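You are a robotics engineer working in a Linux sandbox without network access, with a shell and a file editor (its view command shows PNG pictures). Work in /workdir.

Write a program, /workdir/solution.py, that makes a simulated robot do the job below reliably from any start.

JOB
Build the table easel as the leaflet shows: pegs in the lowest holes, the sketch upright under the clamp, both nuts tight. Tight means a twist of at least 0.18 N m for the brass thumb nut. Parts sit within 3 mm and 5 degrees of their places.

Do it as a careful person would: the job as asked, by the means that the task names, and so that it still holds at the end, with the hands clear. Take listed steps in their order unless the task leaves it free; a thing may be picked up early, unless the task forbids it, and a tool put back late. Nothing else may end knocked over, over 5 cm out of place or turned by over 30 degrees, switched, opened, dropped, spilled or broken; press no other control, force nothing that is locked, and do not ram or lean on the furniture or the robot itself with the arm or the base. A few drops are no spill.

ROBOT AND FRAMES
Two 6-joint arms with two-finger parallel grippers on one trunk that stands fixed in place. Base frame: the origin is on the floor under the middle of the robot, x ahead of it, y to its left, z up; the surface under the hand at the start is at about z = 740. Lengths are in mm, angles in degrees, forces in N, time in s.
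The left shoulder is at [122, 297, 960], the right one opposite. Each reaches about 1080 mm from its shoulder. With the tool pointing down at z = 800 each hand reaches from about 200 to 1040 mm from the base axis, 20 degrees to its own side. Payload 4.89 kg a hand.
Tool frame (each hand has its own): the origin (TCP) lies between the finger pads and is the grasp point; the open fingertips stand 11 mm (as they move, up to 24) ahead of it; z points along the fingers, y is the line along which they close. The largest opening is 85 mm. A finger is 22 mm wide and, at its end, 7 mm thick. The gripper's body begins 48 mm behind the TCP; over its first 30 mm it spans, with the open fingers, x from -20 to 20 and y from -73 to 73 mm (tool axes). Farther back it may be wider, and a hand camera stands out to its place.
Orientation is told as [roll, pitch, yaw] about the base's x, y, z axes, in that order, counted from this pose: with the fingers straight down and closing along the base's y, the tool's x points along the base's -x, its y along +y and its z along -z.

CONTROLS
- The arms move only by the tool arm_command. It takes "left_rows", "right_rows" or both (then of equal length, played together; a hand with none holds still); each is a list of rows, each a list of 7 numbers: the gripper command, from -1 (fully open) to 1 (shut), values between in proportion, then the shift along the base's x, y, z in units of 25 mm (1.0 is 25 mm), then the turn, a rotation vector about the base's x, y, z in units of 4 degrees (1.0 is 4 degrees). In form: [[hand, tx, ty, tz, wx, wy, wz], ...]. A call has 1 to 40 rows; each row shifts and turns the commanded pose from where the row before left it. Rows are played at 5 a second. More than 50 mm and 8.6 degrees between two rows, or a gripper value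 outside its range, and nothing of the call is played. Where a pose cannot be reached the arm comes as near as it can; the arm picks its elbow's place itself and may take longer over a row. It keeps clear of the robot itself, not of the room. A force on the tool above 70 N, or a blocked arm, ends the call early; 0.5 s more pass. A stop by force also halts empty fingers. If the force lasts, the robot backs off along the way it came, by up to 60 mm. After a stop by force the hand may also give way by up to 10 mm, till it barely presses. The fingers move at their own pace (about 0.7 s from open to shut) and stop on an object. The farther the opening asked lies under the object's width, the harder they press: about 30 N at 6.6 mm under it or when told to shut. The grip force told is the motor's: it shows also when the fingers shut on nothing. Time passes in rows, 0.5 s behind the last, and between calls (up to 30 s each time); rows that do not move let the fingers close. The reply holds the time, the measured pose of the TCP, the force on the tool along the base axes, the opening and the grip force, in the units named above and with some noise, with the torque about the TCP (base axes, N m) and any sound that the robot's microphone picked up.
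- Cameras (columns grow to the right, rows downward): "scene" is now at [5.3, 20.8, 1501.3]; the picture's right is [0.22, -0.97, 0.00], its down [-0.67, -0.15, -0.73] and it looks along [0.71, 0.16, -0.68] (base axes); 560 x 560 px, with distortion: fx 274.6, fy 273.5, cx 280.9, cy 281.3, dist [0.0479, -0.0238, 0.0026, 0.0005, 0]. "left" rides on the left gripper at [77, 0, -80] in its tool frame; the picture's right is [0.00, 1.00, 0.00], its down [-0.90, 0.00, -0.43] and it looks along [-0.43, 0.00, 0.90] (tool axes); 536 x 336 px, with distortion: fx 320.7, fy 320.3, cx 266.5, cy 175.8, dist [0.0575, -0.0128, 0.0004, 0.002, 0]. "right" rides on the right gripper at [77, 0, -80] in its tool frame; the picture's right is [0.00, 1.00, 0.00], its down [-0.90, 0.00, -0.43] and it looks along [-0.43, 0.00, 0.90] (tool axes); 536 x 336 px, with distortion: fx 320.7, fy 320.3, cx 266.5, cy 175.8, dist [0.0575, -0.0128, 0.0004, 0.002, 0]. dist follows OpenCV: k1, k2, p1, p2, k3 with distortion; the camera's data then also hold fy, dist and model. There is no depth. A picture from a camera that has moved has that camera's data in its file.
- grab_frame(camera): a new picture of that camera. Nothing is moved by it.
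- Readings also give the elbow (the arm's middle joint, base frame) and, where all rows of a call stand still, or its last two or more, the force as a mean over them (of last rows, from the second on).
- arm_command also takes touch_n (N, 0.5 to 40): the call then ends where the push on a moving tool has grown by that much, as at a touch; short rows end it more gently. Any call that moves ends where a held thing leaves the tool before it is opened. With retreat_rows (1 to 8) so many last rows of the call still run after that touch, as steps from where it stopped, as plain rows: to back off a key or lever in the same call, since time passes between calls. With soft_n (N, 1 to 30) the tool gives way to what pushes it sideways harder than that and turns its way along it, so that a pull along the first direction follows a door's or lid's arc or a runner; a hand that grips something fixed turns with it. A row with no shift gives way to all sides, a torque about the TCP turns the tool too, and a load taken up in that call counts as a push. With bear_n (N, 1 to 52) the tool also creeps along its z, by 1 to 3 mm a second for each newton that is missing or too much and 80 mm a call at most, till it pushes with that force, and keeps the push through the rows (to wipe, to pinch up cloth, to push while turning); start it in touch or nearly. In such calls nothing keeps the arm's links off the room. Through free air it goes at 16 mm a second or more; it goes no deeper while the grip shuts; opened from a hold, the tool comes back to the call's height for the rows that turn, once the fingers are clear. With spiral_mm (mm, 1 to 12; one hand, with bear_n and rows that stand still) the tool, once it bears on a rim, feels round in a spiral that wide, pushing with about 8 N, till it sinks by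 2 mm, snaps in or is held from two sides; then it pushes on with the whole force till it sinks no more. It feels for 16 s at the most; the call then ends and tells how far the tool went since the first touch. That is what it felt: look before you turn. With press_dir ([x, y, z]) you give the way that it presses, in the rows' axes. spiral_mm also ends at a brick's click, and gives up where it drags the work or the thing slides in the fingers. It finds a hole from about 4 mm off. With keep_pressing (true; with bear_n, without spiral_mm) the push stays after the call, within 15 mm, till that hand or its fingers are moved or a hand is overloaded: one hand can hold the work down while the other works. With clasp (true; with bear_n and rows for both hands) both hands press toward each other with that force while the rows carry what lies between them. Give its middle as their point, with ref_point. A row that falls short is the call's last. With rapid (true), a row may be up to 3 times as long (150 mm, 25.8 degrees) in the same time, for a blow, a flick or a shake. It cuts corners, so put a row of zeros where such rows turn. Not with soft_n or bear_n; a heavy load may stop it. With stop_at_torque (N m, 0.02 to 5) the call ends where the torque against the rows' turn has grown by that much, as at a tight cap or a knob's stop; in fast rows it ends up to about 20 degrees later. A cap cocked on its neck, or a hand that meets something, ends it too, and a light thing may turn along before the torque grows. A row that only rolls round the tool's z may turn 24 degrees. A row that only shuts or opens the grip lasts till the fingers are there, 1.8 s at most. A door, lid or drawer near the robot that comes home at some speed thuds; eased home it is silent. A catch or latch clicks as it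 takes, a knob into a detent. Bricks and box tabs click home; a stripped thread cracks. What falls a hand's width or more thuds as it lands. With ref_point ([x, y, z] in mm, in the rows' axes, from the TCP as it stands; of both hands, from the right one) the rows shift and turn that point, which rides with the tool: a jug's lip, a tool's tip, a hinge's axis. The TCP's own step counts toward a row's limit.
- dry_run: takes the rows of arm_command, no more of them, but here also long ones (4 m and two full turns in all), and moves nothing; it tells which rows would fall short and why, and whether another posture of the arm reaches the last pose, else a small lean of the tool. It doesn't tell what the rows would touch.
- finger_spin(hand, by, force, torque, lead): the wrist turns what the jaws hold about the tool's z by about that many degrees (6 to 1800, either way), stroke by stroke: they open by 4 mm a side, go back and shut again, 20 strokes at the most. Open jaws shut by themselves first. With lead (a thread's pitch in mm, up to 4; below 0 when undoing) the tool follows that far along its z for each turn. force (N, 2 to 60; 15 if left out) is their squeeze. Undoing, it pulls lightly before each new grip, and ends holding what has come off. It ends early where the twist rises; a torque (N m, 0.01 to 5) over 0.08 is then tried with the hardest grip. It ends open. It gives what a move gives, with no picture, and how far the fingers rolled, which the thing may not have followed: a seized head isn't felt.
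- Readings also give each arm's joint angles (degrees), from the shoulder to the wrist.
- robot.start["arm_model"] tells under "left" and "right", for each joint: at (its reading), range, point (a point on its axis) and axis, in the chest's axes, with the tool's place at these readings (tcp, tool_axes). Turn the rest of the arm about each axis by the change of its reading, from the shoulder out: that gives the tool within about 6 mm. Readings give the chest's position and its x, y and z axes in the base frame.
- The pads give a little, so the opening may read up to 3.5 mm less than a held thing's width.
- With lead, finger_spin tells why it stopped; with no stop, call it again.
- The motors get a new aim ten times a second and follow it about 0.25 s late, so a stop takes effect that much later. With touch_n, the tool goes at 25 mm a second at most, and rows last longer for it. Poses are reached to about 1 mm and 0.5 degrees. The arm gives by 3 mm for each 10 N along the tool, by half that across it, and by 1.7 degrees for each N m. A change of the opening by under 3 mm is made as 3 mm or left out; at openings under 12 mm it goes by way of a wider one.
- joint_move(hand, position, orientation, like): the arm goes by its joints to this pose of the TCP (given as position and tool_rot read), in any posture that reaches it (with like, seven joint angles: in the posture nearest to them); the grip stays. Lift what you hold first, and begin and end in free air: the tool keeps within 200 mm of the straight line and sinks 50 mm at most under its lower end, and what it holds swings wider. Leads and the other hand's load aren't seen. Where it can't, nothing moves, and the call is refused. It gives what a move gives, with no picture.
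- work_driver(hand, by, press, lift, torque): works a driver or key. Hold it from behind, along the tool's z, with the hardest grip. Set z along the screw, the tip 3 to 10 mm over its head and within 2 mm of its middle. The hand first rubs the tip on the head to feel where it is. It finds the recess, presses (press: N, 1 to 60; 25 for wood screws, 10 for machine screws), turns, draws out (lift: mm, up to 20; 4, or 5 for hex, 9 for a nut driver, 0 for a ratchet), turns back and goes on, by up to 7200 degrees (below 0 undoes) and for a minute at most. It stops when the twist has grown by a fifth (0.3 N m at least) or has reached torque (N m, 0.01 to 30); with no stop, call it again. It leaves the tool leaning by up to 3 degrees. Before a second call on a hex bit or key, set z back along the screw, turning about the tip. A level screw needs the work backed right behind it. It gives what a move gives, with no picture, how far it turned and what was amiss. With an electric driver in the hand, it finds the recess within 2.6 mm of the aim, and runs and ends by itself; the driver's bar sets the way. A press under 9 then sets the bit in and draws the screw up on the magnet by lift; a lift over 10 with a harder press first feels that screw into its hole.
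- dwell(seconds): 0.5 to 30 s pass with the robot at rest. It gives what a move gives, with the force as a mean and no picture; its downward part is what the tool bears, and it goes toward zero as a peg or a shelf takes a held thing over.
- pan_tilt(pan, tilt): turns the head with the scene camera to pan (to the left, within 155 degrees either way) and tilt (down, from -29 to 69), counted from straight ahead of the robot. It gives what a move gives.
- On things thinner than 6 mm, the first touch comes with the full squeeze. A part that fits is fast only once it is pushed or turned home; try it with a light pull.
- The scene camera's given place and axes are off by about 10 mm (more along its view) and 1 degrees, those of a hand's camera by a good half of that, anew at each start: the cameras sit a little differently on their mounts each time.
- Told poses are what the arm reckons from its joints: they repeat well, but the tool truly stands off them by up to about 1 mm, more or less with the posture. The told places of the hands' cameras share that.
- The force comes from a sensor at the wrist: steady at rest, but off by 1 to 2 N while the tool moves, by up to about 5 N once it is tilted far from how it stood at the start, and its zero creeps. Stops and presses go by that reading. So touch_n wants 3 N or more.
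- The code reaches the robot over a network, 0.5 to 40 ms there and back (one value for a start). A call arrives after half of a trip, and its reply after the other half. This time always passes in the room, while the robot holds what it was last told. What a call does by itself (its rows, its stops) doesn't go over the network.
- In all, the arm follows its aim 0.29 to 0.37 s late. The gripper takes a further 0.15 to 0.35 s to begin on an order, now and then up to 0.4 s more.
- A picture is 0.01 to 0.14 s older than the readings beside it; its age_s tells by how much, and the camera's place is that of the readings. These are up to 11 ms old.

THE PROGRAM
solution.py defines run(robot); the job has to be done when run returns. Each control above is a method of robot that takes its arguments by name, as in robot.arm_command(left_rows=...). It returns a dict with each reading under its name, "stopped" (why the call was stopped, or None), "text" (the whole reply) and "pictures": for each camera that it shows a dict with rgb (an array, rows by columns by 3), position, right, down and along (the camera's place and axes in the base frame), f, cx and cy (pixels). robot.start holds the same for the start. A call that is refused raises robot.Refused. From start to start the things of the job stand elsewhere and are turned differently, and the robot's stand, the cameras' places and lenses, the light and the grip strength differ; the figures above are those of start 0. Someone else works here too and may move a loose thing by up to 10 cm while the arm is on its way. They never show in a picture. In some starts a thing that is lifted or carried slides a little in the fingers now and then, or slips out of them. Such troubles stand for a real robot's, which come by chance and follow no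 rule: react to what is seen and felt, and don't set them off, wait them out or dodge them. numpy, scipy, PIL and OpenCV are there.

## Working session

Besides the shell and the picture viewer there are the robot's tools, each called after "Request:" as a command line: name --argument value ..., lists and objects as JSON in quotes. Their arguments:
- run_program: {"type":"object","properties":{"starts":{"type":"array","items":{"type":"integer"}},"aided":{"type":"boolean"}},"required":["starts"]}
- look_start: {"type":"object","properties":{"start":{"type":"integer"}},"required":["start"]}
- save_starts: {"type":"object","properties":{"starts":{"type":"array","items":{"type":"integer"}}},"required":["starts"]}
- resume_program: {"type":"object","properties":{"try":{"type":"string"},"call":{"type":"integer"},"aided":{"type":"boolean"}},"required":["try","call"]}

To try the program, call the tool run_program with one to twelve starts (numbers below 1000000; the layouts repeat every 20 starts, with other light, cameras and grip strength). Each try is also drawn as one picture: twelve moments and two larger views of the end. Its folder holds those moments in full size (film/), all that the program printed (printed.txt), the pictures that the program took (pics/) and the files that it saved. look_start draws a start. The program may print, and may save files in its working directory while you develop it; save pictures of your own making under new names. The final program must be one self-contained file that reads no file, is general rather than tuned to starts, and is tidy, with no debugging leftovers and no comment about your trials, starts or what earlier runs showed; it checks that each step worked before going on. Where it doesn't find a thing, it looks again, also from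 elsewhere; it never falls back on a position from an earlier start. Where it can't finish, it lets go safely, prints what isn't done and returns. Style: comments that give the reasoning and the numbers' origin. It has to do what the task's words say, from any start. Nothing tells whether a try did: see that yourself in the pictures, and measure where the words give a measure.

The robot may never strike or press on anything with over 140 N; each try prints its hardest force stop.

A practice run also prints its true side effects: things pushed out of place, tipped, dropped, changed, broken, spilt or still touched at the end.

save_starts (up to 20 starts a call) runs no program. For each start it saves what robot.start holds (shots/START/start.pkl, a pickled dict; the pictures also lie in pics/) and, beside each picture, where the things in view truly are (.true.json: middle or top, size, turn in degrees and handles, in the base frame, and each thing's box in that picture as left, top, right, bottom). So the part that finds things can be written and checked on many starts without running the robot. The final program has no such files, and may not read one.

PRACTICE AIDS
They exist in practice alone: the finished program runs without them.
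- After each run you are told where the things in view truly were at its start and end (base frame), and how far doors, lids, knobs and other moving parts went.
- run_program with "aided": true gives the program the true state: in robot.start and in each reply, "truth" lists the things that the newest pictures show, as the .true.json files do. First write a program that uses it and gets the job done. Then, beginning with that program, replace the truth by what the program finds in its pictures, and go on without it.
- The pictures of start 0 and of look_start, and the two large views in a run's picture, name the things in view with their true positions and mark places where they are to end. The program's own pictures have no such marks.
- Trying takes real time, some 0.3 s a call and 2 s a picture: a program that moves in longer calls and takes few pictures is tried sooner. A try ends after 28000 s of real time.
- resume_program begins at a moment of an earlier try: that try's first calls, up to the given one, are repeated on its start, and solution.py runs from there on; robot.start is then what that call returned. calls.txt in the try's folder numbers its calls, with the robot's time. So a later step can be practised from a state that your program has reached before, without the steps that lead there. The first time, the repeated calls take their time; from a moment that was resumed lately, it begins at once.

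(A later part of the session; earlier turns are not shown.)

```bash
cd /workdir/dev && cat p1_geometry.py p2_shapes.py p3_parts.py
```

```text
import collections
import copy
import functools
import itertools

import cv2
import numpy as np
from scipy import ndimage
from scipy.spatial.distance import cdist
from scipy.spatial.transform import Rotation

# ---------------------------------------------------------------------------
# Poses: 4 x 4 matrices, lengths in mm, angles in degrees.
# ---------------------------------------------------------------------------
X, Y, Z = np.eye(3)
inv = np.linalg.inv


def unit(v):
    v = np.asarray(v, float)
    return v / np.linalg.norm(v, axis=-1, keepdims=True)


def shift(x=0.0, y=0.0, z=0.0):
    T = np.eye(4)
    T[:3, 3] = x, y, z
    return T


def turn(rotvec):
    T = np.eye(4)
    T[:3, :3] = cv2.Rodrigues(np.radians(np.asarray(rotvec, float)))[0]
    return T


def rx(a):
    return turn(X * a)


def ry(a):
    return turn(Y * a)


def rz(a):
    return turn(Z * a)


def apply(T, points):
    return np.asarray(points, float) @ T[:3, :3].T + T[:3, 3]


def rotvec_of(T):
    return Rotation.from_matrix(T[:3, :3]).as_rotvec(degrees=True)


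def twist(v):
    """The pose that shifts by v[:3] and turns by the rotation vector v[3:]."""
    T = turn(v[3:])
    T[:3, 3] = v[:3]
    return T


def untwist(T):
    return np.r_[T[:3, 3], rotvec_of(T)]


def moved(T, offset):
    """T shifted along the base's axes."""
    return shift(*offset) @ T


def gap(A, B):
    """Distance and angle between two poses."""
    d = untwist(inv(A) @ B)
    return np.linalg.norm(d[:3]), np.linalg.norm(d[3:])


def heading(v):
    return np.degrees(np.arctan2(v[1], v[0]))


def wrap(angle):
    return (angle + 180.0) % 360.0 - 180.0


# ---------------------------------------------------------------------------
# Shapes: the edges by which a thing is seen, and the solids by which it hides
# other things and stands in the hand's way.
# ---------------------------------------------------------------------------
class Shape:
    def __init__(self):
        self.samples = []   # point, tangent, normals of the two faces at the edge
        self.rounds = []    # cylinders and cones, whose outline depends on the viewpoint
        self.solids = []    # (pose, half sizes) of boxes

    def edge(self, a, b, n1, n2=None, step=4.0):
        a, b = np.asarray(a, float), np.asarray(b, float)
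        length = np.linalg.norm(b - a)
        n = max(3, int(length / step))
        inset = min(1.5, 0.2 * length) / length     # corners blur into the next edge
        for t in np.linspace(inset, 1 - inset, n):
            self.samples.append(np.r_[a + t * (b - a), (b - a) / length, n1, n1 if n2 is None else n2])

    def box(self, size, pose, skip=()):
        """A box; skip names faces or pairs of faces ("-z", "+y+z") that show no edges."""
        half = np.asarray(size, float) / 2
        self.solids.append((pose, half))
        for i, j in ((0, 1), (0, 2), (1, 2)):
            k = 3 - i - j
            for si, sj in itertools.product((-1, 1), repeat=2):
                fi, fj = "-+"[si > 0] + "xyz"[i], "-+"[sj > 0] + "xyz"[j]
                if fi in skip or fj in skip or fi + fj in skip:
                    continue
                ends = np.zeros((2, 3))
                ends[:, i], ends[:, j], ends[:, k] = si * half[i], sj * half[j], (-half[k], half[k])
                self.edge(*apply(pose, ends), si * pose[:3, i], sj * pose[:3, j])

    def rim(self, pose, width, depth):
        """The rim of a square hole in the face whose outward normal is the pose's z."""
        corners = apply(pose, np.array([[-1, -1, 0], [1, -1, 0], [1, 1, 0], [-1, 1, 0]]) * [width / 2, depth / 2, 0])
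        for a, b in zip(corners, np.roll(corners, -1, 0)):
            self.edge(a, b, pose[:3, 2], step=2.0)

    def ring(self, pose, diameter, outer=False):
        """A round edge in the face whose outward normal is the pose's z."""
        for a in np.linspace(0, 2 * np.pi, int(np.clip(1.6 * diameter, 16, 56)), endpoint=False):
            out = pose[:3, :3] @ [np.cos(a), np.sin(a), 0]
            n = pose[:3, 2]
            self.samples.append(np.r_[pose[:3, 3] + out * diameter / 2, np.cross(n, out), n, out if outer else n])

    def round(self, pose, z0, z1, d0, d1=None):
        """The side of a cylinder or cone along the pose's z."""
        d1 = d0 if d1 is None else d1
        self.rounds.append((pose, z0, z1, d0 / 2, d1 / 2))

    def seen_from(self, eye):
        """Edge points and tangents that face an eye given in the shape's frame."""
        if not isinstance(self.samples, np.ndarray):
            self.samples = np.array(self.samples).reshape(-1, 12)
        s = self.samples
        to_eye = unit(eye - s[:, :3])
        s = s[np.maximum((s[:, 6:9] * to_eye).sum(1), (s[:, 9:12] * to_eye).sum(1)) > 0.12]
        rows = [s[:, :6]]
        for pose, z0, z1, r0, r1 in self.rounds:
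            e = apply(inv(pose), eye)
            dist = np.hypot(e[0], e[1])
            r_eye = r0 + (r1 - r0) * (e[2] - z0) / (z1 - z0)
            if dist < 1.2 * abs(r_eye) + 0.2 * abs(e[2] - z0):
                continue
            t = np.linspace(0.1, 0.9, max(4, int((z1 - z0) / 2)))[:, None]
            for side in (-1, 1):
                a = np.arctan2(e[1], e[0]) + side * np.arccos(r_eye / dist)
                p0, p1 = apply(pose, [[r * np.cos(a), r * np.sin(a), z] for r, z in ((r0, z0), (r1, z1))])
                rows.append(np.c_[p0 + t * (p1 - p0), np.tile(unit(p1 - p0), (len(t), 1))])
        rows = np.vstack(rows)
        return rows[:, :3], rows[:, 3:]


def hidden(points, eye, solids, grow=-0.3):
    """Which points lie behind one of the boxes, seen from the eye."""
    out = np.zeros(len(points), bool)
    for pose, half in solids:
        back = inv(pose)
        p, e = apply(back, points), apply(back, eye)
        d = e - p
        d[np.abs(d) < 1e-9] = 1e-9
        t0, t1 = (-half - grow - p) / d, (half + grow - p) / d
        near, far = np.minimum(t0, t1).max(1), np.maximum(t0, t1).min(1)
        out |= (near < far) & (far > 0) & (near < 1)
    return out


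def placed(shape, pose):
    """The shape's solids at a pose."""
    return [(pose @ p, half) for p, half in shape.solids]


def corners(pose, half):
    return apply(pose, list(itertools.product(*[(-h, h) for h in half])))


# ---------------------------------------------------------------------------
# The kit. Sizes were measured on the parts; places follow the leaflet.
# In each part's frame x runs along the easel's width, -y is the front and z is up.
# ---------------------------------------------------------------------------
SPAN = 60.0             # the uprights stand this far to each side of the middle
SOCKET_DEPTH = 35.0
POST = 235.0            # an upright's wood; its stud goes on to STUD_TIP
STUD_TIP = 257.0
LOW_HOLE = 68.0         # the lowest of three peg holes, 35 mm apart
BOARD = 12.0            # thickness of ledge, clamp and rail
LEDGE_Z = LOW_HOLE + 7  # the ledge lies on the pegs' 14 mm heads
CANVAS = np.array([178.0, 16.0, 127.0])
SOCKETS = shift(0, 28.8, 55.5) @ rx(-10)            # top of the base's block, leaning back
FEET = SOCKETS @ shift(0, 0, -SOCKET_DEPTH)         # the sockets' floors
# A socket is 0.5 mm wider than its upright, which therefore sags back by 0.8 degrees more.
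EASEL = FEET @ shift(0, 0, SOCKET_DEPTH / 2) @ rx(-0.8) @ shift(0, 0, -SOCKET_DEPTH / 2)
RECESS = shift(82, -50, 18)
FLIP = rx(180)
ROUND = ("peg", "washer", "nut", "cup")
SEATS = {                                           # where the block keeps its small parts
    "nut": [shift(60, -28, 20), shift(60, 28, 20)],
    "washer": [shift(-70, -24, 28), shift(-15, -24, 28)],
    "peg": [shift(-70, 24, 4), shift(-15, 24, 4)],
}


def base_shape():
    s = Shape()
    s.box((240, 160, 18), shift(0, 0, 9))
    s.box((190, 38, 44), SOCKETS @ shift(0, 0, -22), skip=("-z",))
    for side in (-1, 1):
        s.rim(SOCKETS @ shift(side * SPAN), 22.5, 16.5)
    s.ring(RECESS, 44.4)
    return s


def upright_shape():
    s = Shape()
    s.box((22, 16, POST - 8), shift(0, 0, POST / 2), skip=("-z", "+z"))
    for z, up in ((0, -1), (POST, 1)):      # the ends have chamfers 2 mm wide and 4 mm high
        for side in (-1, 1):
            s.edge((-11, 8 * side, z - 4 * up), (11, 8 * side, z - 4 * up), side * Y, unit((0, 2 * side, up)), step=2)
            s.edge((11 * side, -8, z - 4 * up), (11 * side, 8, z - 4 * up), side * X, unit((2 * side, 0, up)), step=2)
            s.edge((-9, 6 * side, z), (9, 6 * side, z), up * Z, unit((0, 2 * side, up)), step=2)
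            s.edge((9 * side, -6, z), (9 * side, 6, z), up * Z, unit((2 * side, 0, up)), step=2)
        s.solids.append((shift(0, 0, z - 2 * up), np.array([9.0, 6.0, 2.0])))
    for k in range(3):
        for side in (-1, 1):
            s.ring(shift(0, 8 * side, LOW_HOLE + 35 * k) @ rx(-90 * side), 8.2)
    s.round(shift(), POST, STUD_TIP - 1, 5.8)
    s.ring(shift(0, 0, STUD_TIP), 3.9, outer=True)      # the flat on the stud's chamfered tip
    s.solids.append((shift(0, 0, (POST + STUD_TIP) / 2 - 1), np.array([2.0, 2.0, 11.5])))
    return s


def slider_shape(length):
    """Ledge or clamp; the origin is on the board's underside, between the square holes."""
    s = Shape()
    for side in (-1, 1):
        s.rim(shift(side * SPAN, 0, BOARD), 23, 17)
        s.rim(shift(side * SPAN) @ FLIP, 23, 17)
    if length == 200:       # the ledge: one lip, on top at the front
        s.box((length, 50, BOARD), shift(0, -9, 6), skip=("-y+z",))
        s.box((length, 3.8, 5.4), shift(0, -32, 14.7), skip=("-z",))
    else:                   # the clamp: two lips underneath
        s.box((length, 50, BOARD), shift(0, -9, 6), skip=("-y-z", "+y-z"))
        for y in (-32, 14):
            s.box((length, 3.8, 5.4), shift(0, y, -2.7), skip=("+z",))
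    return s


def rail_shape():
    s = Shape()
    s.box((170, 24, BOARD), shift(0, 0, 6))
    for side in (-1, 1):
        s.ring(shift(side * SPAN, 0, BOARD), 7.9)
        s.ring(shift(side * SPAN) @ FLIP, 7.9)
    return s


def turned_shape(*sections, bore=None):
    """A round part from (z0, z1, d0, d1) sections; its solids are the inscribed boxes."""
    s = Shape()
    for z0, z1, d0, d1 in sections:
        if z1 - z0 > 3:
            s.round(shift(), z0, z1, d0, d1)
        s.ring(shift(0, 0, z0) @ FLIP, d0, outer=True)
        s.ring(shift(0, 0, z1), d1, outer=True)
        for a in (0, 30, 60):
            s.solids.append((shift(0, 0, (z0 + z1) / 2) @ rz(a), np.array([0.35 * d0, 0.35 * d0, (z1 - z0) / 2])))
    if bore:
        s.ring(shift(0, 0, sections[0][0]) @ FLIP, bore)
        s.ring(shift(0, 0, sections[-1][1]), bore)
    return s


def peg_shape():
    """The origin is at the tip of the 16 mm pin. The head's ends are rounded by 1 mm."""
    return turned_shape((0.5, 16, 7.7, 7.7), (16.5, 47.3, 13.8, 13.8))


def cup_shape():
    """The polished wall mirrors the table, so only the rim is a dependable edge."""
    s = Shape()
    s.ring(shift(0, 0, 49.3), 48.0, outer=True)
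    s.ring(shift(0, 0, 49.6), 45.0)
    for a in (0, 30, 60):
        s.solids.append((shift(0, 0, 24) @ rz(a), np.array([16.0, 16.0, 24.0])))
    return s


def plain_shape(size, lift=0.0):
    s = Shape()
    s.box(size, shift(0, 0, lift + size[2] / 2))
    return s


def leaflet_shape():
    """A card that leans back by 32 degrees, and the foot plate behind it."""
    s = Shape()
    s.box((425, 2, 312), rx(-32) @ shift(0, 1, 156), skip=("+y",))
    s.solids.append((shift(0, 75, 2), np.array([212.0, 75.0, 2.0])))
    return s


def block_shape():
    """The small parts' block, with a ridge under each washer."""
    s = plain_shape((200, 100, 20))
    s.solids += [(seat @ shift(0, 0, -4), np.array([5.0, 18.0, 4.0])) for seat in SEATS["washer"]]
    return s


def holder_shape():
    s = plain_shape((120, 70, 8))
    s.solids.append((shift(0, 0, 15), np.array([60.0, 16.0, 15.0])))
    return s


SHAPES = {
    "base": base_shape(),
    "upright": upright_shape(),
    "peg": peg_shape(),
    "ledge": slider_shape(200),
    "canvas": plain_shape(CANVAS),
    "clamp": slider_shape(164),
    "rail": rail_shape(),
    "washer": turned_shape((0, 2, 20.7, 20.7), bore=6.4),
    "nut": turned_shape((0, 4.5, 14, 14), (4.5, 15, 25.6, 24.8), bore=6.2),
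    "cup": cup_shape(),
    "block": block_shape(),
    "holder": holder_shape(),
    "leaflet": leaflet_shape(),
}
```

```bash
cd /workdir/dev && cat p4_fit.py p5_arm.py p6_room.py
```

```text
# ---------------------------------------------------------------------------
# Pictures, and fitting a shape's edges to them.
# ---------------------------------------------------------------------------
class View:
    """A hand camera's picture, with its lens and its pose."""

    def __init__(self, picture, arm):
        self.rgb = np.asarray(picture["rgb"])
        self.size = np.array(self.rgb.shape[1::-1])
        self.f = np.array([picture["f"], picture.get("fy", picture["f"])])
        self.c = np.array([picture["cx"], picture["cy"]])
        self.dist = np.asarray(picture.get("dist", np.zeros(5)), float)
        self.arm, self.tool, self.width = arm, arm.pose, arm.width
        self.load = []      # the boxes of what the hand held, once that is measured
        self.hang()
        # Brightness and two colour differences. Colour weighs double: it tells things
        # apart, while brightness also steps at shadows.
        r, g, b = np.moveaxis(cv2.GaussianBlur(self.rgb.astype(np.float32), (0, 0), 0.6), 2, 0)
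        self.tones = np.dstack([(r + g + b) / 3, r - g, 0.5 * (r + g) - b])

    def hang(self):
        """Set the pose by the arm's camera mount, and mark the pixels that show the fingers.
        The camera's told place strays from the told TCP by about 2 mm, whichever way the
        hand is turned. The fingers go by the TCP, so the camera is hung on that."""
        self.pose = self.tool @ self.arm.mount
        self.blind = self.covered([(self.tool @ T, half) for T, half in finger_boxes(self.width)], 3)

    def covered(self, solids, border):
        """The pixels that the boxes cover, with a border."""
        mask = np.zeros(self.rgb.shape[:2], np.uint8)
        for solid in solids:
            points = apply(inv(self.pose), corners(*solid))
            if points[:, 2].min() > 10:
                cv2.fillConvexPoly(mask, cv2.convexHull(self.pixels(points).astype(np.int32)), 1)
        return cv2.dilate(mask, np.ones((2 * border + 1,) * 2, np.uint8)) > 0

    def tints(self):
        """Logarithms of red over green, blue over green and green. A camera's colour cast
        and gain only add a constant to each."""
        r, g, b = np.moveaxis(np.log(cv2.GaussianBlur(self.rgb.astype(np.float32), (0, 0), 0.8) + 4), 2, 0)
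        return np.dstack([r - g, b - g, g])

    def pixels(self, in_camera):
        x, y = (in_camera[:, :2] / np.maximum(in_camera[:, 2:], 1.0)).T
        k1, k2, p1, p2, k3 = self.dist
        r2 = np.minimum(x * x + y * y, 2.5)
        radial = 1 + r2 * (k1 + r2 * (k2 + r2 * k3))
        return np.c_[x * radial + 2 * p1 * x * y + p2 * (r2 + 2 * x * x),
                     y * radial + p1 * (r2 + 2 * y * y) + 2 * p2 * x * y] * self.f + self.c

    def project(self, points):
        return self.pixels(apply(inv(self.pose), np.reshape(points, (-1, 3))))

    def shows(self, uv, border=3):
        ok = ((uv > border) & (uv < self.size - 1 - border)).all(1)
        ok[ok] = ~self.blind[uv[ok, 1].round().astype(int), uv[ok, 0].round().astype(int)]
        return ok

    def rays(self, uv):
        lens = np.array([[self.f[0], 0, self.c[0]], [0, self.f[1], self.c[1]], [0, 0, 1]])
        p = cv2.undistortPoints(np.reshape(uv, (-1, 1, 2)).astype(float), lens, self.dist).reshape(-1, 2)
        return unit(np.c_[p, np.ones(len(p))] @ self.pose[:3, :3].T)

    def at_height(self, uv, z):
        rays = self.rays(uv)
        return self.pose[:3, 3] + rays * ((z - self.pose[2, 3]) / rays[:, 2:])

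    def steps(self, uv, normal, reach):
        """The steepness of the picture along each normal, every half pixel."""
        offsets = np.arange(-reach - 1, reach + 1.01, 0.5)
        tangent = normal[:, ::-1] * [-1, 1]
        profile = 0
        for side in (-1.2, 0, 1.2):
            grid = (uv + side * tangent)[:, None] + offsets[:, None] * normal[:, None]
            profile = profile + cv2.remap(self.tones, grid.astype(np.float32), None, cv2.INTER_CUBIC,
                                          borderMode=cv2.BORDER_REPLICATE) / 3
        return offsets[2:-2], np.linalg.norm(profile[:, 4:] - profile[:, :-4], axis=2) / 2


class Trace:
    """The edge points of one shape in one picture, each with the steps found near it."""
    FAINT = 2.5     # grey levels a pixel: wood grain and the cameras' noise stay under this

    def __init__(self, view, shape, in_camera, screens=()):
        self.view = view
        eye = inv(in_camera)[:3, 3]
        points, tangents = shape.seen_from(eye)
        cam = apply(in_camera, points)
        uv = view.pixels(cam)
        along = view.pixels(apply(in_camera, points + 0.5 * tangents)) - uv
        keep = (cam[:, 2] > 30) & view.shows(uv) & (np.linalg.norm(along, axis=1) * cam[:, 2] > 0.15 * view.f[0])
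        keep[keep] = ~hidden(points[keep], eye, shape.solids)
        keep[keep] = ~hidden(apply(view.pose, cam[keep]), view.pose[:3, 3], [*screens, *view.load], 0.8)
        self.points, self.uv = points[keep], uv[keep]
        self.normal = unit(along[keep])[:, ::-1] * [-1, 1]

    def search(self, reach):
        """Keep the three steepest steps within reach of each point."""
        self.found = np.full((len(self.uv), 3), 1e3)
        self.steep = np.zeros((len(self.uv), 3))
        if len(self.uv):
            offsets, s = self.view.steps(self.uv, self.normal, reach)
            a, b, c = s[:, :-2], s[:, 1:-1], s[:, 2:]
            peaks = np.where((b >= a) & (b > c) & (b > self.FAINT), b, 0)
            where = offsets[1:-1] + 0.25 * (a - c) / np.minimum(a - 2 * b + c, -1e-6)
            best = np.argsort(-peaks, 1)[:, :3]
            self.steep = np.take_along_axis(peaks, best, 1)
            self.found = np.where(self.steep > 0, np.take_along_axis(where, best, 1), 1e3)
        return self

    def across(self, in_camera):
        return ((self.view.pixels(apply(in_camera, self.points)) - self.uv) * self.normal).sum(1)

    def match(self, across, scale):
        """Each point's distance to its likeliest step, and a weight that discounts strays."""
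        miss = self.found - across[:, None]
        weight = self.steep / (self.steep + 8) / (1 + (miss / scale) ** 2) ** 2
        best = weight.argmax(1)[:, None]
        return np.take_along_axis(miss, best, 1)[:, 0], np.take_along_axis(weight, best, 1)[:, 0]


def adjust(sightings, poses, sigma, reaches=(8, 4, 2.5)):
    """Fit parameters so that shapes meet the edges in pictures.

    sightings: (view, shape, screens) each; poses(x): each shape's pose in its
    camera's frame; sigma: how far each parameter may be off beforehand.
    Returns the parameters and the last traces with their misses.
    """
    sigma = np.asarray(sigma, float)
    x = np.zeros(len(sigma))
    for reach in reaches:
        traces = [Trace(view, shape, T, screens).search(reach)
                  for (view, shape, screens), T in zip(sightings, poses(x))]

        def across(at):
            return [t.across(T) for t, T in zip(traces, poses(at))]

        start, x0 = np.concatenate(across(x)), x.copy()
        slope = np.array([(np.concatenate(across(x + 0.01 * e)) - start) / 0.01 for e in np.eye(len(x))]).T
        cuts = np.cumsum([len(t.uv) for t in traces])[:-1]
        for scale in np.geomspace(0.8 * reach, 0.25 * reach, 6):
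            now = np.split(start + slope @ (x - x0), cuts)
            miss, weight = map(np.concatenate, zip(*[t.match(a, scale) for t, a in zip(traces, now)]))
            # Neighbouring points share their errors, so each counts as good to 1 px only.
            normal = slope.T @ (slope * weight[:, None]) + np.diag(sigma ** -2)
            x = x + np.linalg.solve(normal, slope.T @ (weight * miss) - x / sigma ** 2)
    for t, a in zip(traces, across(x)):
        t.miss = t.match(a, 1.0)[0]
    return x, traces


# ---------------------------------------------------------------------------
# One arm: its kinematics, the room it takes, and its moves.
# ---------------------------------------------------------------------------
DOWN = np.diag([-1.0, 1.0, -1.0, 1.0])      # the tool at roll = pitch = yaw = 0
CAMERA = shift(77, 0, -80)                  # the hand camera's mount in the tool frame
CAMERA[:3, :3] = np.array([Y, unit((-0.903, 0, -0.43)), unit((-0.43, 0, 0.903))]).T


class Trouble(Exception):
    """A step did not work out; the text says how."""


def tip_reach(width):
    """How far the fingertips stand ahead of the TCP: 11 mm open, 24 mm nearly shut,
    swinging on 57 mm links in between."""
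    return 24 - 57 + np.sqrt(57 ** 2 - (width / 2 - 6.3) ** 2)


def finger_boxes(width):
    """Pad, finger and knuckle on each side, as boxes in the tool frame."""
    tip, y = tip_reach(width), width / 2
    return [(shift(0, side * (y + dy), tip + dz), np.array(half)) for side in (-1, 1)
            for dy, dz, half in ((3.7, -19, (11, 3.7, 19)), (10, -22, (8, 4, 17)), (16, -53, (18, 16, 18)))]


def pad_shape(width):
    """The edges of the finger pads' inner faces, short of their rounded corners."""
    s, tip = Shape(), tip_reach(width)
    for side in (-1, 1):
        y = side * (width / 2 + 0.1)
        for x in (-11, 11):
            s.edge((x, y, tip - 32), (x, y, tip - 4), -side * Y, step=1.5)
        s.edge((-8, y, tip), (8, y, tip), -side * Y, step=1.5)
        s.edge((11, y + side * 1.0, tip - 1.2), (11, y + side * 6.2, tip - 1.2), X, step=0.5)
    return s


@functools.lru_cache(maxsize=64)
def hand_balls(width):
    """The gripper as balls (x, y, z, radius) in the tool frame."""
    tip, y = tip_reach(width), width / 2
    balls = [(0, 0, -68, 22), (0, 0, -108, 40), (0, 0, -140, 42), (0, 0, -185, 42),   # body and flange
             (-42, 0, -88, 17), (-42, 0, -106, 17), (55, 0, -100, 10), (81, 0, -89, 20)]  # boxes, camera
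    for side in (-1, 1):
        balls += [(x, side * (y + 3.5), tip - back, 3.5) for x in (-7.5, 0, 7.5) for back in (3.5, 12, 22)]
        balls += [(0, side * (y + 8), tip - 14, 7), (0, side * (y + 8), tip - 26, 8), (0, side * 25, -68, 21)]
        for x in (-7, 7):
            balls += [(x, side * (y + 14), tip - 46, 12), (x, side * (38 + 0.28 * width), -50 - 0.1 * width, 12),
                      (x, side * (46 + 0.17 * width), -66 - 0.12 * width, 12)]
    return np.array(balls)


def between(A, B, step=25.0, angle=7.0, spin=0):
    """Poses from A (left out) to B: the TCP goes straight, the tool's axis swings the short
    way, and the tool rolls about that axis, by spin whole turns more than it must."""
    axis = np.cross(A[:3, 2], B[:3, 2])
    swing = np.degrees(np.arctan2(np.linalg.norm(axis), A[:3, 2] @ B[:3, 2]))
    axis = axis / (np.linalg.norm(axis) + 1e-12)
    roll = heading((inv(turn(axis * swing) @ A) @ B)[:3, 0]) + 360 * spin
    n = max(1, int(np.ceil(max(np.linalg.norm(B[:3, 3] - A[:3, 3]) / step, np.hypot(swing, roll) / angle))))
    poses = []
    for t in np.arange(1, n + 1) / n:
        T = turn(axis * swing * t) @ A @ rz(roll * t)
        T[:3, 3] = (1 - t) * A[:3, 3] + t * B[:3, 3]
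        poses.append(T)
    return poses


def angle_about(axis, a, b):
    a, b = a - axis * (a @ axis), b - axis * (b @ axis)
    return np.degrees(np.arctan2(axis @ np.cross(a, b), a @ b))


class Arm:
    def __init__(self, robot, side):
        self.robot, self.side = robot, side
        self.sign = 1 if side == "left" else -1
        model = robot.start["arm_model"][side]
        chest = shift(*robot.start["chest position"])
        chest[:3, :3] = np.array(robot.start["chest axes"]).T
        used = [0, 1, 3, 4, 5, 6]       # the model's third joint is a fixed dummy
        self.at = np.array(model["at"])[used]
        self.range = np.array(model["range"])[used]
        self.points = apply(chest, np.array(model["point"])[used])
        self.axes = unit(np.array(model["axis"])[used] @ chest[:3, :3].T)
        self.tool = shift(*model["tcp"])
        self.tool[:3, :3] = np.array(model["tool_axes"]).T
        self.tool = chest @ self.tool
        self.mount = CAMERA             # the camera's pose in the tool frame, until it is measured
        self.teal = None                # the tints of the table top in this camera
        self.opening = 85.0             # as asked for
        self.rest = shift(470, 460 * self.sign, 1160) @ DOWN    # where it waits, clear of the work
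        self.load = self.grip = None    # the thing in the fingers, and how it is held
        self.way_out = None             # in close quarters: the pose to back straight out to
        self.read(robot.start)
        self.aim = self.pose

    def read(self, reply):
        self.reply = reply
        heard(self)  #DEV
        self.pose = Rotation.from_euler("xyz", reply[self.side + "_tool_rot"], degrees=True).as_rotvec(degrees=True)
        self.pose = shift(*reply[self.side + "_position"]) @ turn(self.pose) @ DOWN
        self.force = np.array(reply.get(self.side + "_mean force", reply[self.side + "_contact_force"]), float)
        self.torque = np.array(reply[self.side + "_ft_torque"], float)
        self.width = float(reply[self.side + "_width"])
        self.squeeze = float(reply[self.side + "_gripper_force"])
        return reply

    def posture(self, T):
        """Joint angles for a tool pose, with the elbow and wrist bent as at the start, and
        the points along the arm; None where the pose is out of reach."""
        up, lift, _, _, cross, roll = self.axes
        p = self.points
        wrist0 = p[5] + roll * ((p[4] - p[5]) @ roll)       # where the last two axes meet
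        wrist = apply(T @ inv(self.tool), wrist0)
        offset, out = (wrist0 - p[0]) @ lift, (wrist - p[0])[:2]
        if np.linalg.norm(out) < abs(offset) + 80:
            return None
        pan = (heading(out) + np.degrees(np.arccos(offset / np.linalg.norm(out))) - heading(lift)) * up[2]
        swivel = shift(*p[0]) @ turn(up * pan) @ shift(*-p[0])
        T, wrist = inv(swivel) @ T, apply(inv(swivel), wrist)
        z0, z = self.tool[:3, 2], T[:3, 2]
        if abs(z @ lift) > 0.94:        # within 20 degrees of the wrist's singular pose
            return None
        pitch = angle_about(lift, np.cross(lift, z0), np.cross(lift, z))
        tilt = turn(lift * pitch)
        bend = angle_about(cross, z0, tilt[:3, :3].T @ z)
        spin = angle_about(roll, self.tool[:3, 0], (tilt @ turn(cross * bend))[:3, :3].T @ T[:3, 0])
        fore_end = wrist + apply(tilt, p[3] - wrist0)
        upper, fore, span = (v - lift * (v @ lift) for v in (p[2] - p[1], p[3] - p[2], fore_end - p[1]))
        a, b, c = (np.linalg.norm(v) for v in (upper, fore, span))
        if not abs(a - b) < c < a + b:
            return None
        elbow = np.degrees(np.arccos((c * c - a * a - b * b) / (2 * a * b))) - angle_about(lift, upper, fore)
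        shoulder = angle_about(lift, upper + apply(turn(lift * elbow), fore), span)
        change = np.array([pan, shoulder, elbow, (pitch - shoulder - elbow) * (self.axes[3] @ lift), bend, spin])
        middle = self.range.mean(1)
        q = middle + wrap(self.at + change - middle)
        knee = p[1] + apply(turn(lift * shoulder), p[2] - p[1])
        chain = [knee + lift * ((p[3] - p[2]) @ lift), fore_end, wrist + apply(tilt, p[4] - wrist0), wrist]
        return q, apply(swivel, chain)

    def slack(self, q):
        """Degrees left to the nearest joint stop. A straight elbow counts as one from 12
        degrees before: there the model's 6 mm of doubt matter."""
        return min((q - self.range[:, 0] - [0, 0, 10, 0, 0, 0]).min(), (self.range[:, 1] - q).min())

    def balls(self, T, width, chain):
        """Hand, wrist and forearm as balls in the base frame."""
        hand = hand_balls(width)
        links = [np.c_[np.linspace(a, b, n), np.full(n, 52.0)]
                 for a, b, n in zip(chain, chain[1:], (8, 3, 3))]
        return np.vstack([np.c_[apply(T, hand[:, :3]), hand[:, 3]]] + links)

    def rows(self, poses):
        rows, last = [], self.aim
        for T in poses:
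            rows.append([1 - self.opening / 42.5, *(T[:3, 3] - last[:3, 3]) / 25, *rotvec_of(T @ inv(last)) / 4])
            last = T
        return [[float(v) for v in row] for row in rows]

    def play(self, poses, **options):
        """Run through the poses; returns why the arm stopped early, or None."""
        for i in range(0, len(poses), 40):
            chunk = poses[i:i + 40]
            reply = self.read(self.robot.arm_command(**{self.side + "_rows": self.rows(chunk)}, **options))
            self.aim = chunk[-1]
            # A push bends the arm by up to 0.3 mm a newton; any more is a shortfall.
            off, askew = gap(self.aim, self.pose)
            short = off > 6 + 0.35 * np.linalg.norm(self.force) or askew > 4
            if reply["stopped"] or short or "bear_n" in options:
                self.aim = self.pose
            if reply["stopped"] or (short and "bear_n" not in options):
                return reply["stopped"] or "the arm fell short"
        return None

    def line(self, T, step=25.0, rest=0, **options):
        """Go straight to T, then stand for some rows, which gives a mean force."""
        return self.play(between(self.aim, T, step) + [T] * rest, **options)

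    def settle(self, T):
        """Go to T and take out the millimetre by which the arm stops off its aim."""
        aim = T
        for _ in range(4):
            stopped = self.line(aim, 5, rest=1)
            miss = T[:3, 3] - self.pose[:3, 3]
            if stopped or not 0.3 < np.linalg.norm(miss) < 3:
                break
            aim = moved(aim, miss)
        return stopped

    def jaws(self, opening):
        self.opening = float(np.clip(opening, 0, 85))
        self.play([self.aim] * 3)

    def look(self):
        return keep(View(self.robot.grab_frame(camera=self.side)["pictures"][self.side], self))  #DEV
        return View(self.robot.grab_frame(camera=self.side)["pictures"][self.side], self)


# ---------------------------------------------------------------------------
# What stands where, and ways for an arm between those things.
# ---------------------------------------------------------------------------
class Thing:
    def __init__(self, kind, pose, shape=None):
        self.kind, self.pose = kind, pose
        self.shape = shape or SHAPES[kind]
        self.held = None        # its pose in the tool frame while it is carried
        self.place = None       # its pose in the base's frame once it is built in

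    def solids(self):
        return placed(self.shape, self.pose)

    def hull(self):
        """Points on its solids' edges, in its own frame, at most 15 mm apart."""
        points = []
        for pose, half in self.shape.solids:
            grid = [np.linspace(-h, h, 2 + int(h / 7.5)) for h in half]
            cloud = np.array(list(itertools.product(*grid)))
            points.append(apply(pose, cloud[(np.abs(cloud) > half - 1e-6).sum(1) >= 2]))
        return np.vstack(points)

    def outline(self):
        return np.vstack([corners(*solid) for solid in self.solids()])

    def middle(self):
        return (self.outline().min(0) + self.outline().max(0)) / 2

    def footprint(self, border=0):
        centre, size, angle = cv2.minAreaRect(self.outline()[:, :2].astype(np.float32))
        return centre, (size[0] + 2 * border, size[1] + 2 * border), angle


class Obstacles:
    """Boxes, balls and the table top, for measuring how near an arm comes to them."""

    def __init__(self, solids, balls, table):
        solids = solids + [(shift(0, 0, table - 100), np.array([2000.0, 2000.0, 100.0]))]
        back = np.array([inv(pose) for pose, _ in solids])
        self.axes, self.origins = back[:, :3, :3].reshape(-1, 3).T, back[:, :3, 3].ravel()
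        self.half = np.ravel([half for _, half in solids])
        self.balls = np.reshape(balls, (-1, 4))

    def gaps(self, balls):
        out = (np.abs(balls[:, :3] @ self.axes + self.origins) - self.half).reshape(len(balls), -1, 3)
        to_boxes = np.sqrt((np.maximum(out, 0) ** 2).sum(2).min(1))
        to_balls = (cdist(balls[:, :3], self.balls[:, :3]) - self.balls[:, 3]).min(1, initial=np.inf)
        return np.minimum(to_boxes, to_balls) - balls[:, 3]


class Room:
    def __init__(self, robot):
        self.arms = [Arm(robot, "left"), Arm(robot, "right")]
        self.table = 740.0      # as the task tells it, until the cameras have measured it
        self.top = None         # the table top's outline
        self.things = []

    def other(self, arm):
        return self.arms[arm is self.arms[0]]

    def solids(self, but=()):
        """The boxes of all things; those in a hand are first moved to where it is now."""
        for arm in self.arms:
            if arm.load:
                arm.load.pose = arm.pose @ arm.load.held
        return [s for t in self.things if t not in but for s in t.solids()]

    def obstacles(self, arm, but=(), other_at=None):
        """All that is in an arm's way, with the other arm where it is, or at the given poses."""
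        other, balls = self.other(arm), []
        for pose in other_at or [other.pose]:
            posture = other.posture(pose)
            if posture:     # with 6 mm for the doubt in the arms' model
                balls += [b + [0, 0, 0, 6] for b in other.balls(pose, other.width, posture[1]) if b[3] > 7.5]
        return Obstacles(self.solids([arm.load, *but]), balls, self.table)

    def room_along(self, arm, poses, obstacles, width=None, load=None, close=False, enough=-np.inf):
        """The least clearance along the poses; -inf where the arm cannot follow them.
        load: points that ride along, in the tool frame. close: the fingertips are meant to
        come near and their place is well known, so their clearance counts four times."""
        least, last = np.inf, None
        for T in poses:
            posture = arm.posture(T)
            if posture is None or arm.slack(posture[0]) < 3:
                return -np.inf
            if last is not None and np.abs(posture[0] - last).max() > 60:     # across a joint's stop
                return -np.inf
            last = posture[0]
            balls = arm.balls(T, max(arm.width, arm.opening) if width is None else width, posture[1])
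            if load is not None:
                balls = np.vstack([balls, np.c_[apply(T, load), np.zeros(len(load))]])
            least = min(least, (obstacles.gaps(balls) * np.where(close & (balls[:, 3] < 9), 4, 1)).min())
            if least < enough:
                break
        return least

    def route(self, arm, goal, but=(), start=None):
        """Poses that lead to the goal clear of everything: straight if that is free, else
        lifted, else by way of the open air in front of the arm's shoulder."""
        start = arm.aim if start is None else start
        obstacles = self.obstacles(arm, but)
        load = None if arm.load is None else apply(arm.load.held, arm.load.hull())
        ends = [self.room_along(arm, [T], obstacles, load=load) for T in (start, goal)]
        if ends[1] <= 0:
            return None

        def raised(T):
            return [T, T @ shift(0, 0, -70)] + [moved(T, (0, 0, dz)) for dz in (60, 130, 210, 300) if T[2, 3] + dz < self.table + 520]

        hubs = [None]
        for x, y, z in ((520, 250, 400), (520, 0, 420), (480, 380, 250), (650, 250, 480), (400, 200, 300)):
            for T in (start, goal, DOWN):
                hubs.append(T.copy())
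                hubs[-1][:3, 3] = x, arm.sign * y, self.table + z
        ways = [[T for T in (start, a, hub, b, goal) if T is not None]
                for a in raised(start) for b in raised(goal) for hub in hubs]
        ways.sort(key=lambda w: np.linalg.norm(np.diff([T[:3, 3] for T in w], axis=0), axis=1).sum() + 150 * len(w))
        legs = {}

        def leg(A, B, margin):
            """25 mm is kept in the open; next to an end, nearly what the end itself has."""
            for T, room in zip((start, goal), ends):
                if np.allclose(A, T) or np.allclose(B, T):
                    margin = min(margin, room - 2)
            key = A.tobytes(), B.tobytes(), margin
            if key not in legs:
                legs[key] = [] if np.allclose(A, B) else None
                for spin in (0, 1, -1) if legs[key] is None else ():
                    poses = between(A, B, 20, 6, spin)
                    if self.room_along(arm, [A] + poses, obstacles, load=load, enough=margin) >= margin:
                        legs[key] = between(A, B, 40, 8, spin)
                        break
            return legs[key]

        for margin in (25, 10):
            for way in ways:
                poses = []
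                for A, B in zip(way, way[1:]):
                    part = leg(A, B, margin)
                    if part is None:
                        break
                    poses += part + part[-1:]       # a row's rest keeps the corner from being cut
                else:
                    return poses or [goal]
        return None

    def travel(self, arm, goal, but=()):
        poses = self.route(arm, goal, but)
        if poses is None:
            raise Trouble("no free way for the %s arm" % arm.side)
        stopped = arm.play(poses)
        if stopped:
            raise Trouble("the %s arm stopped on its way: %s" % (arm.side, stopped))
        # A stop or a press leaves the robot's own aim unknown by some mm. In free air the
        # pose shows it again, to the 1 mm and 0.5 degrees within which poses are reached.
        off, askew = gap(arm.aim, arm.pose)
        log("  arrived", off, askew)  #DEV
        if off > 1.2 or askew > 0.5:
            arm.aim = arm.pose
```

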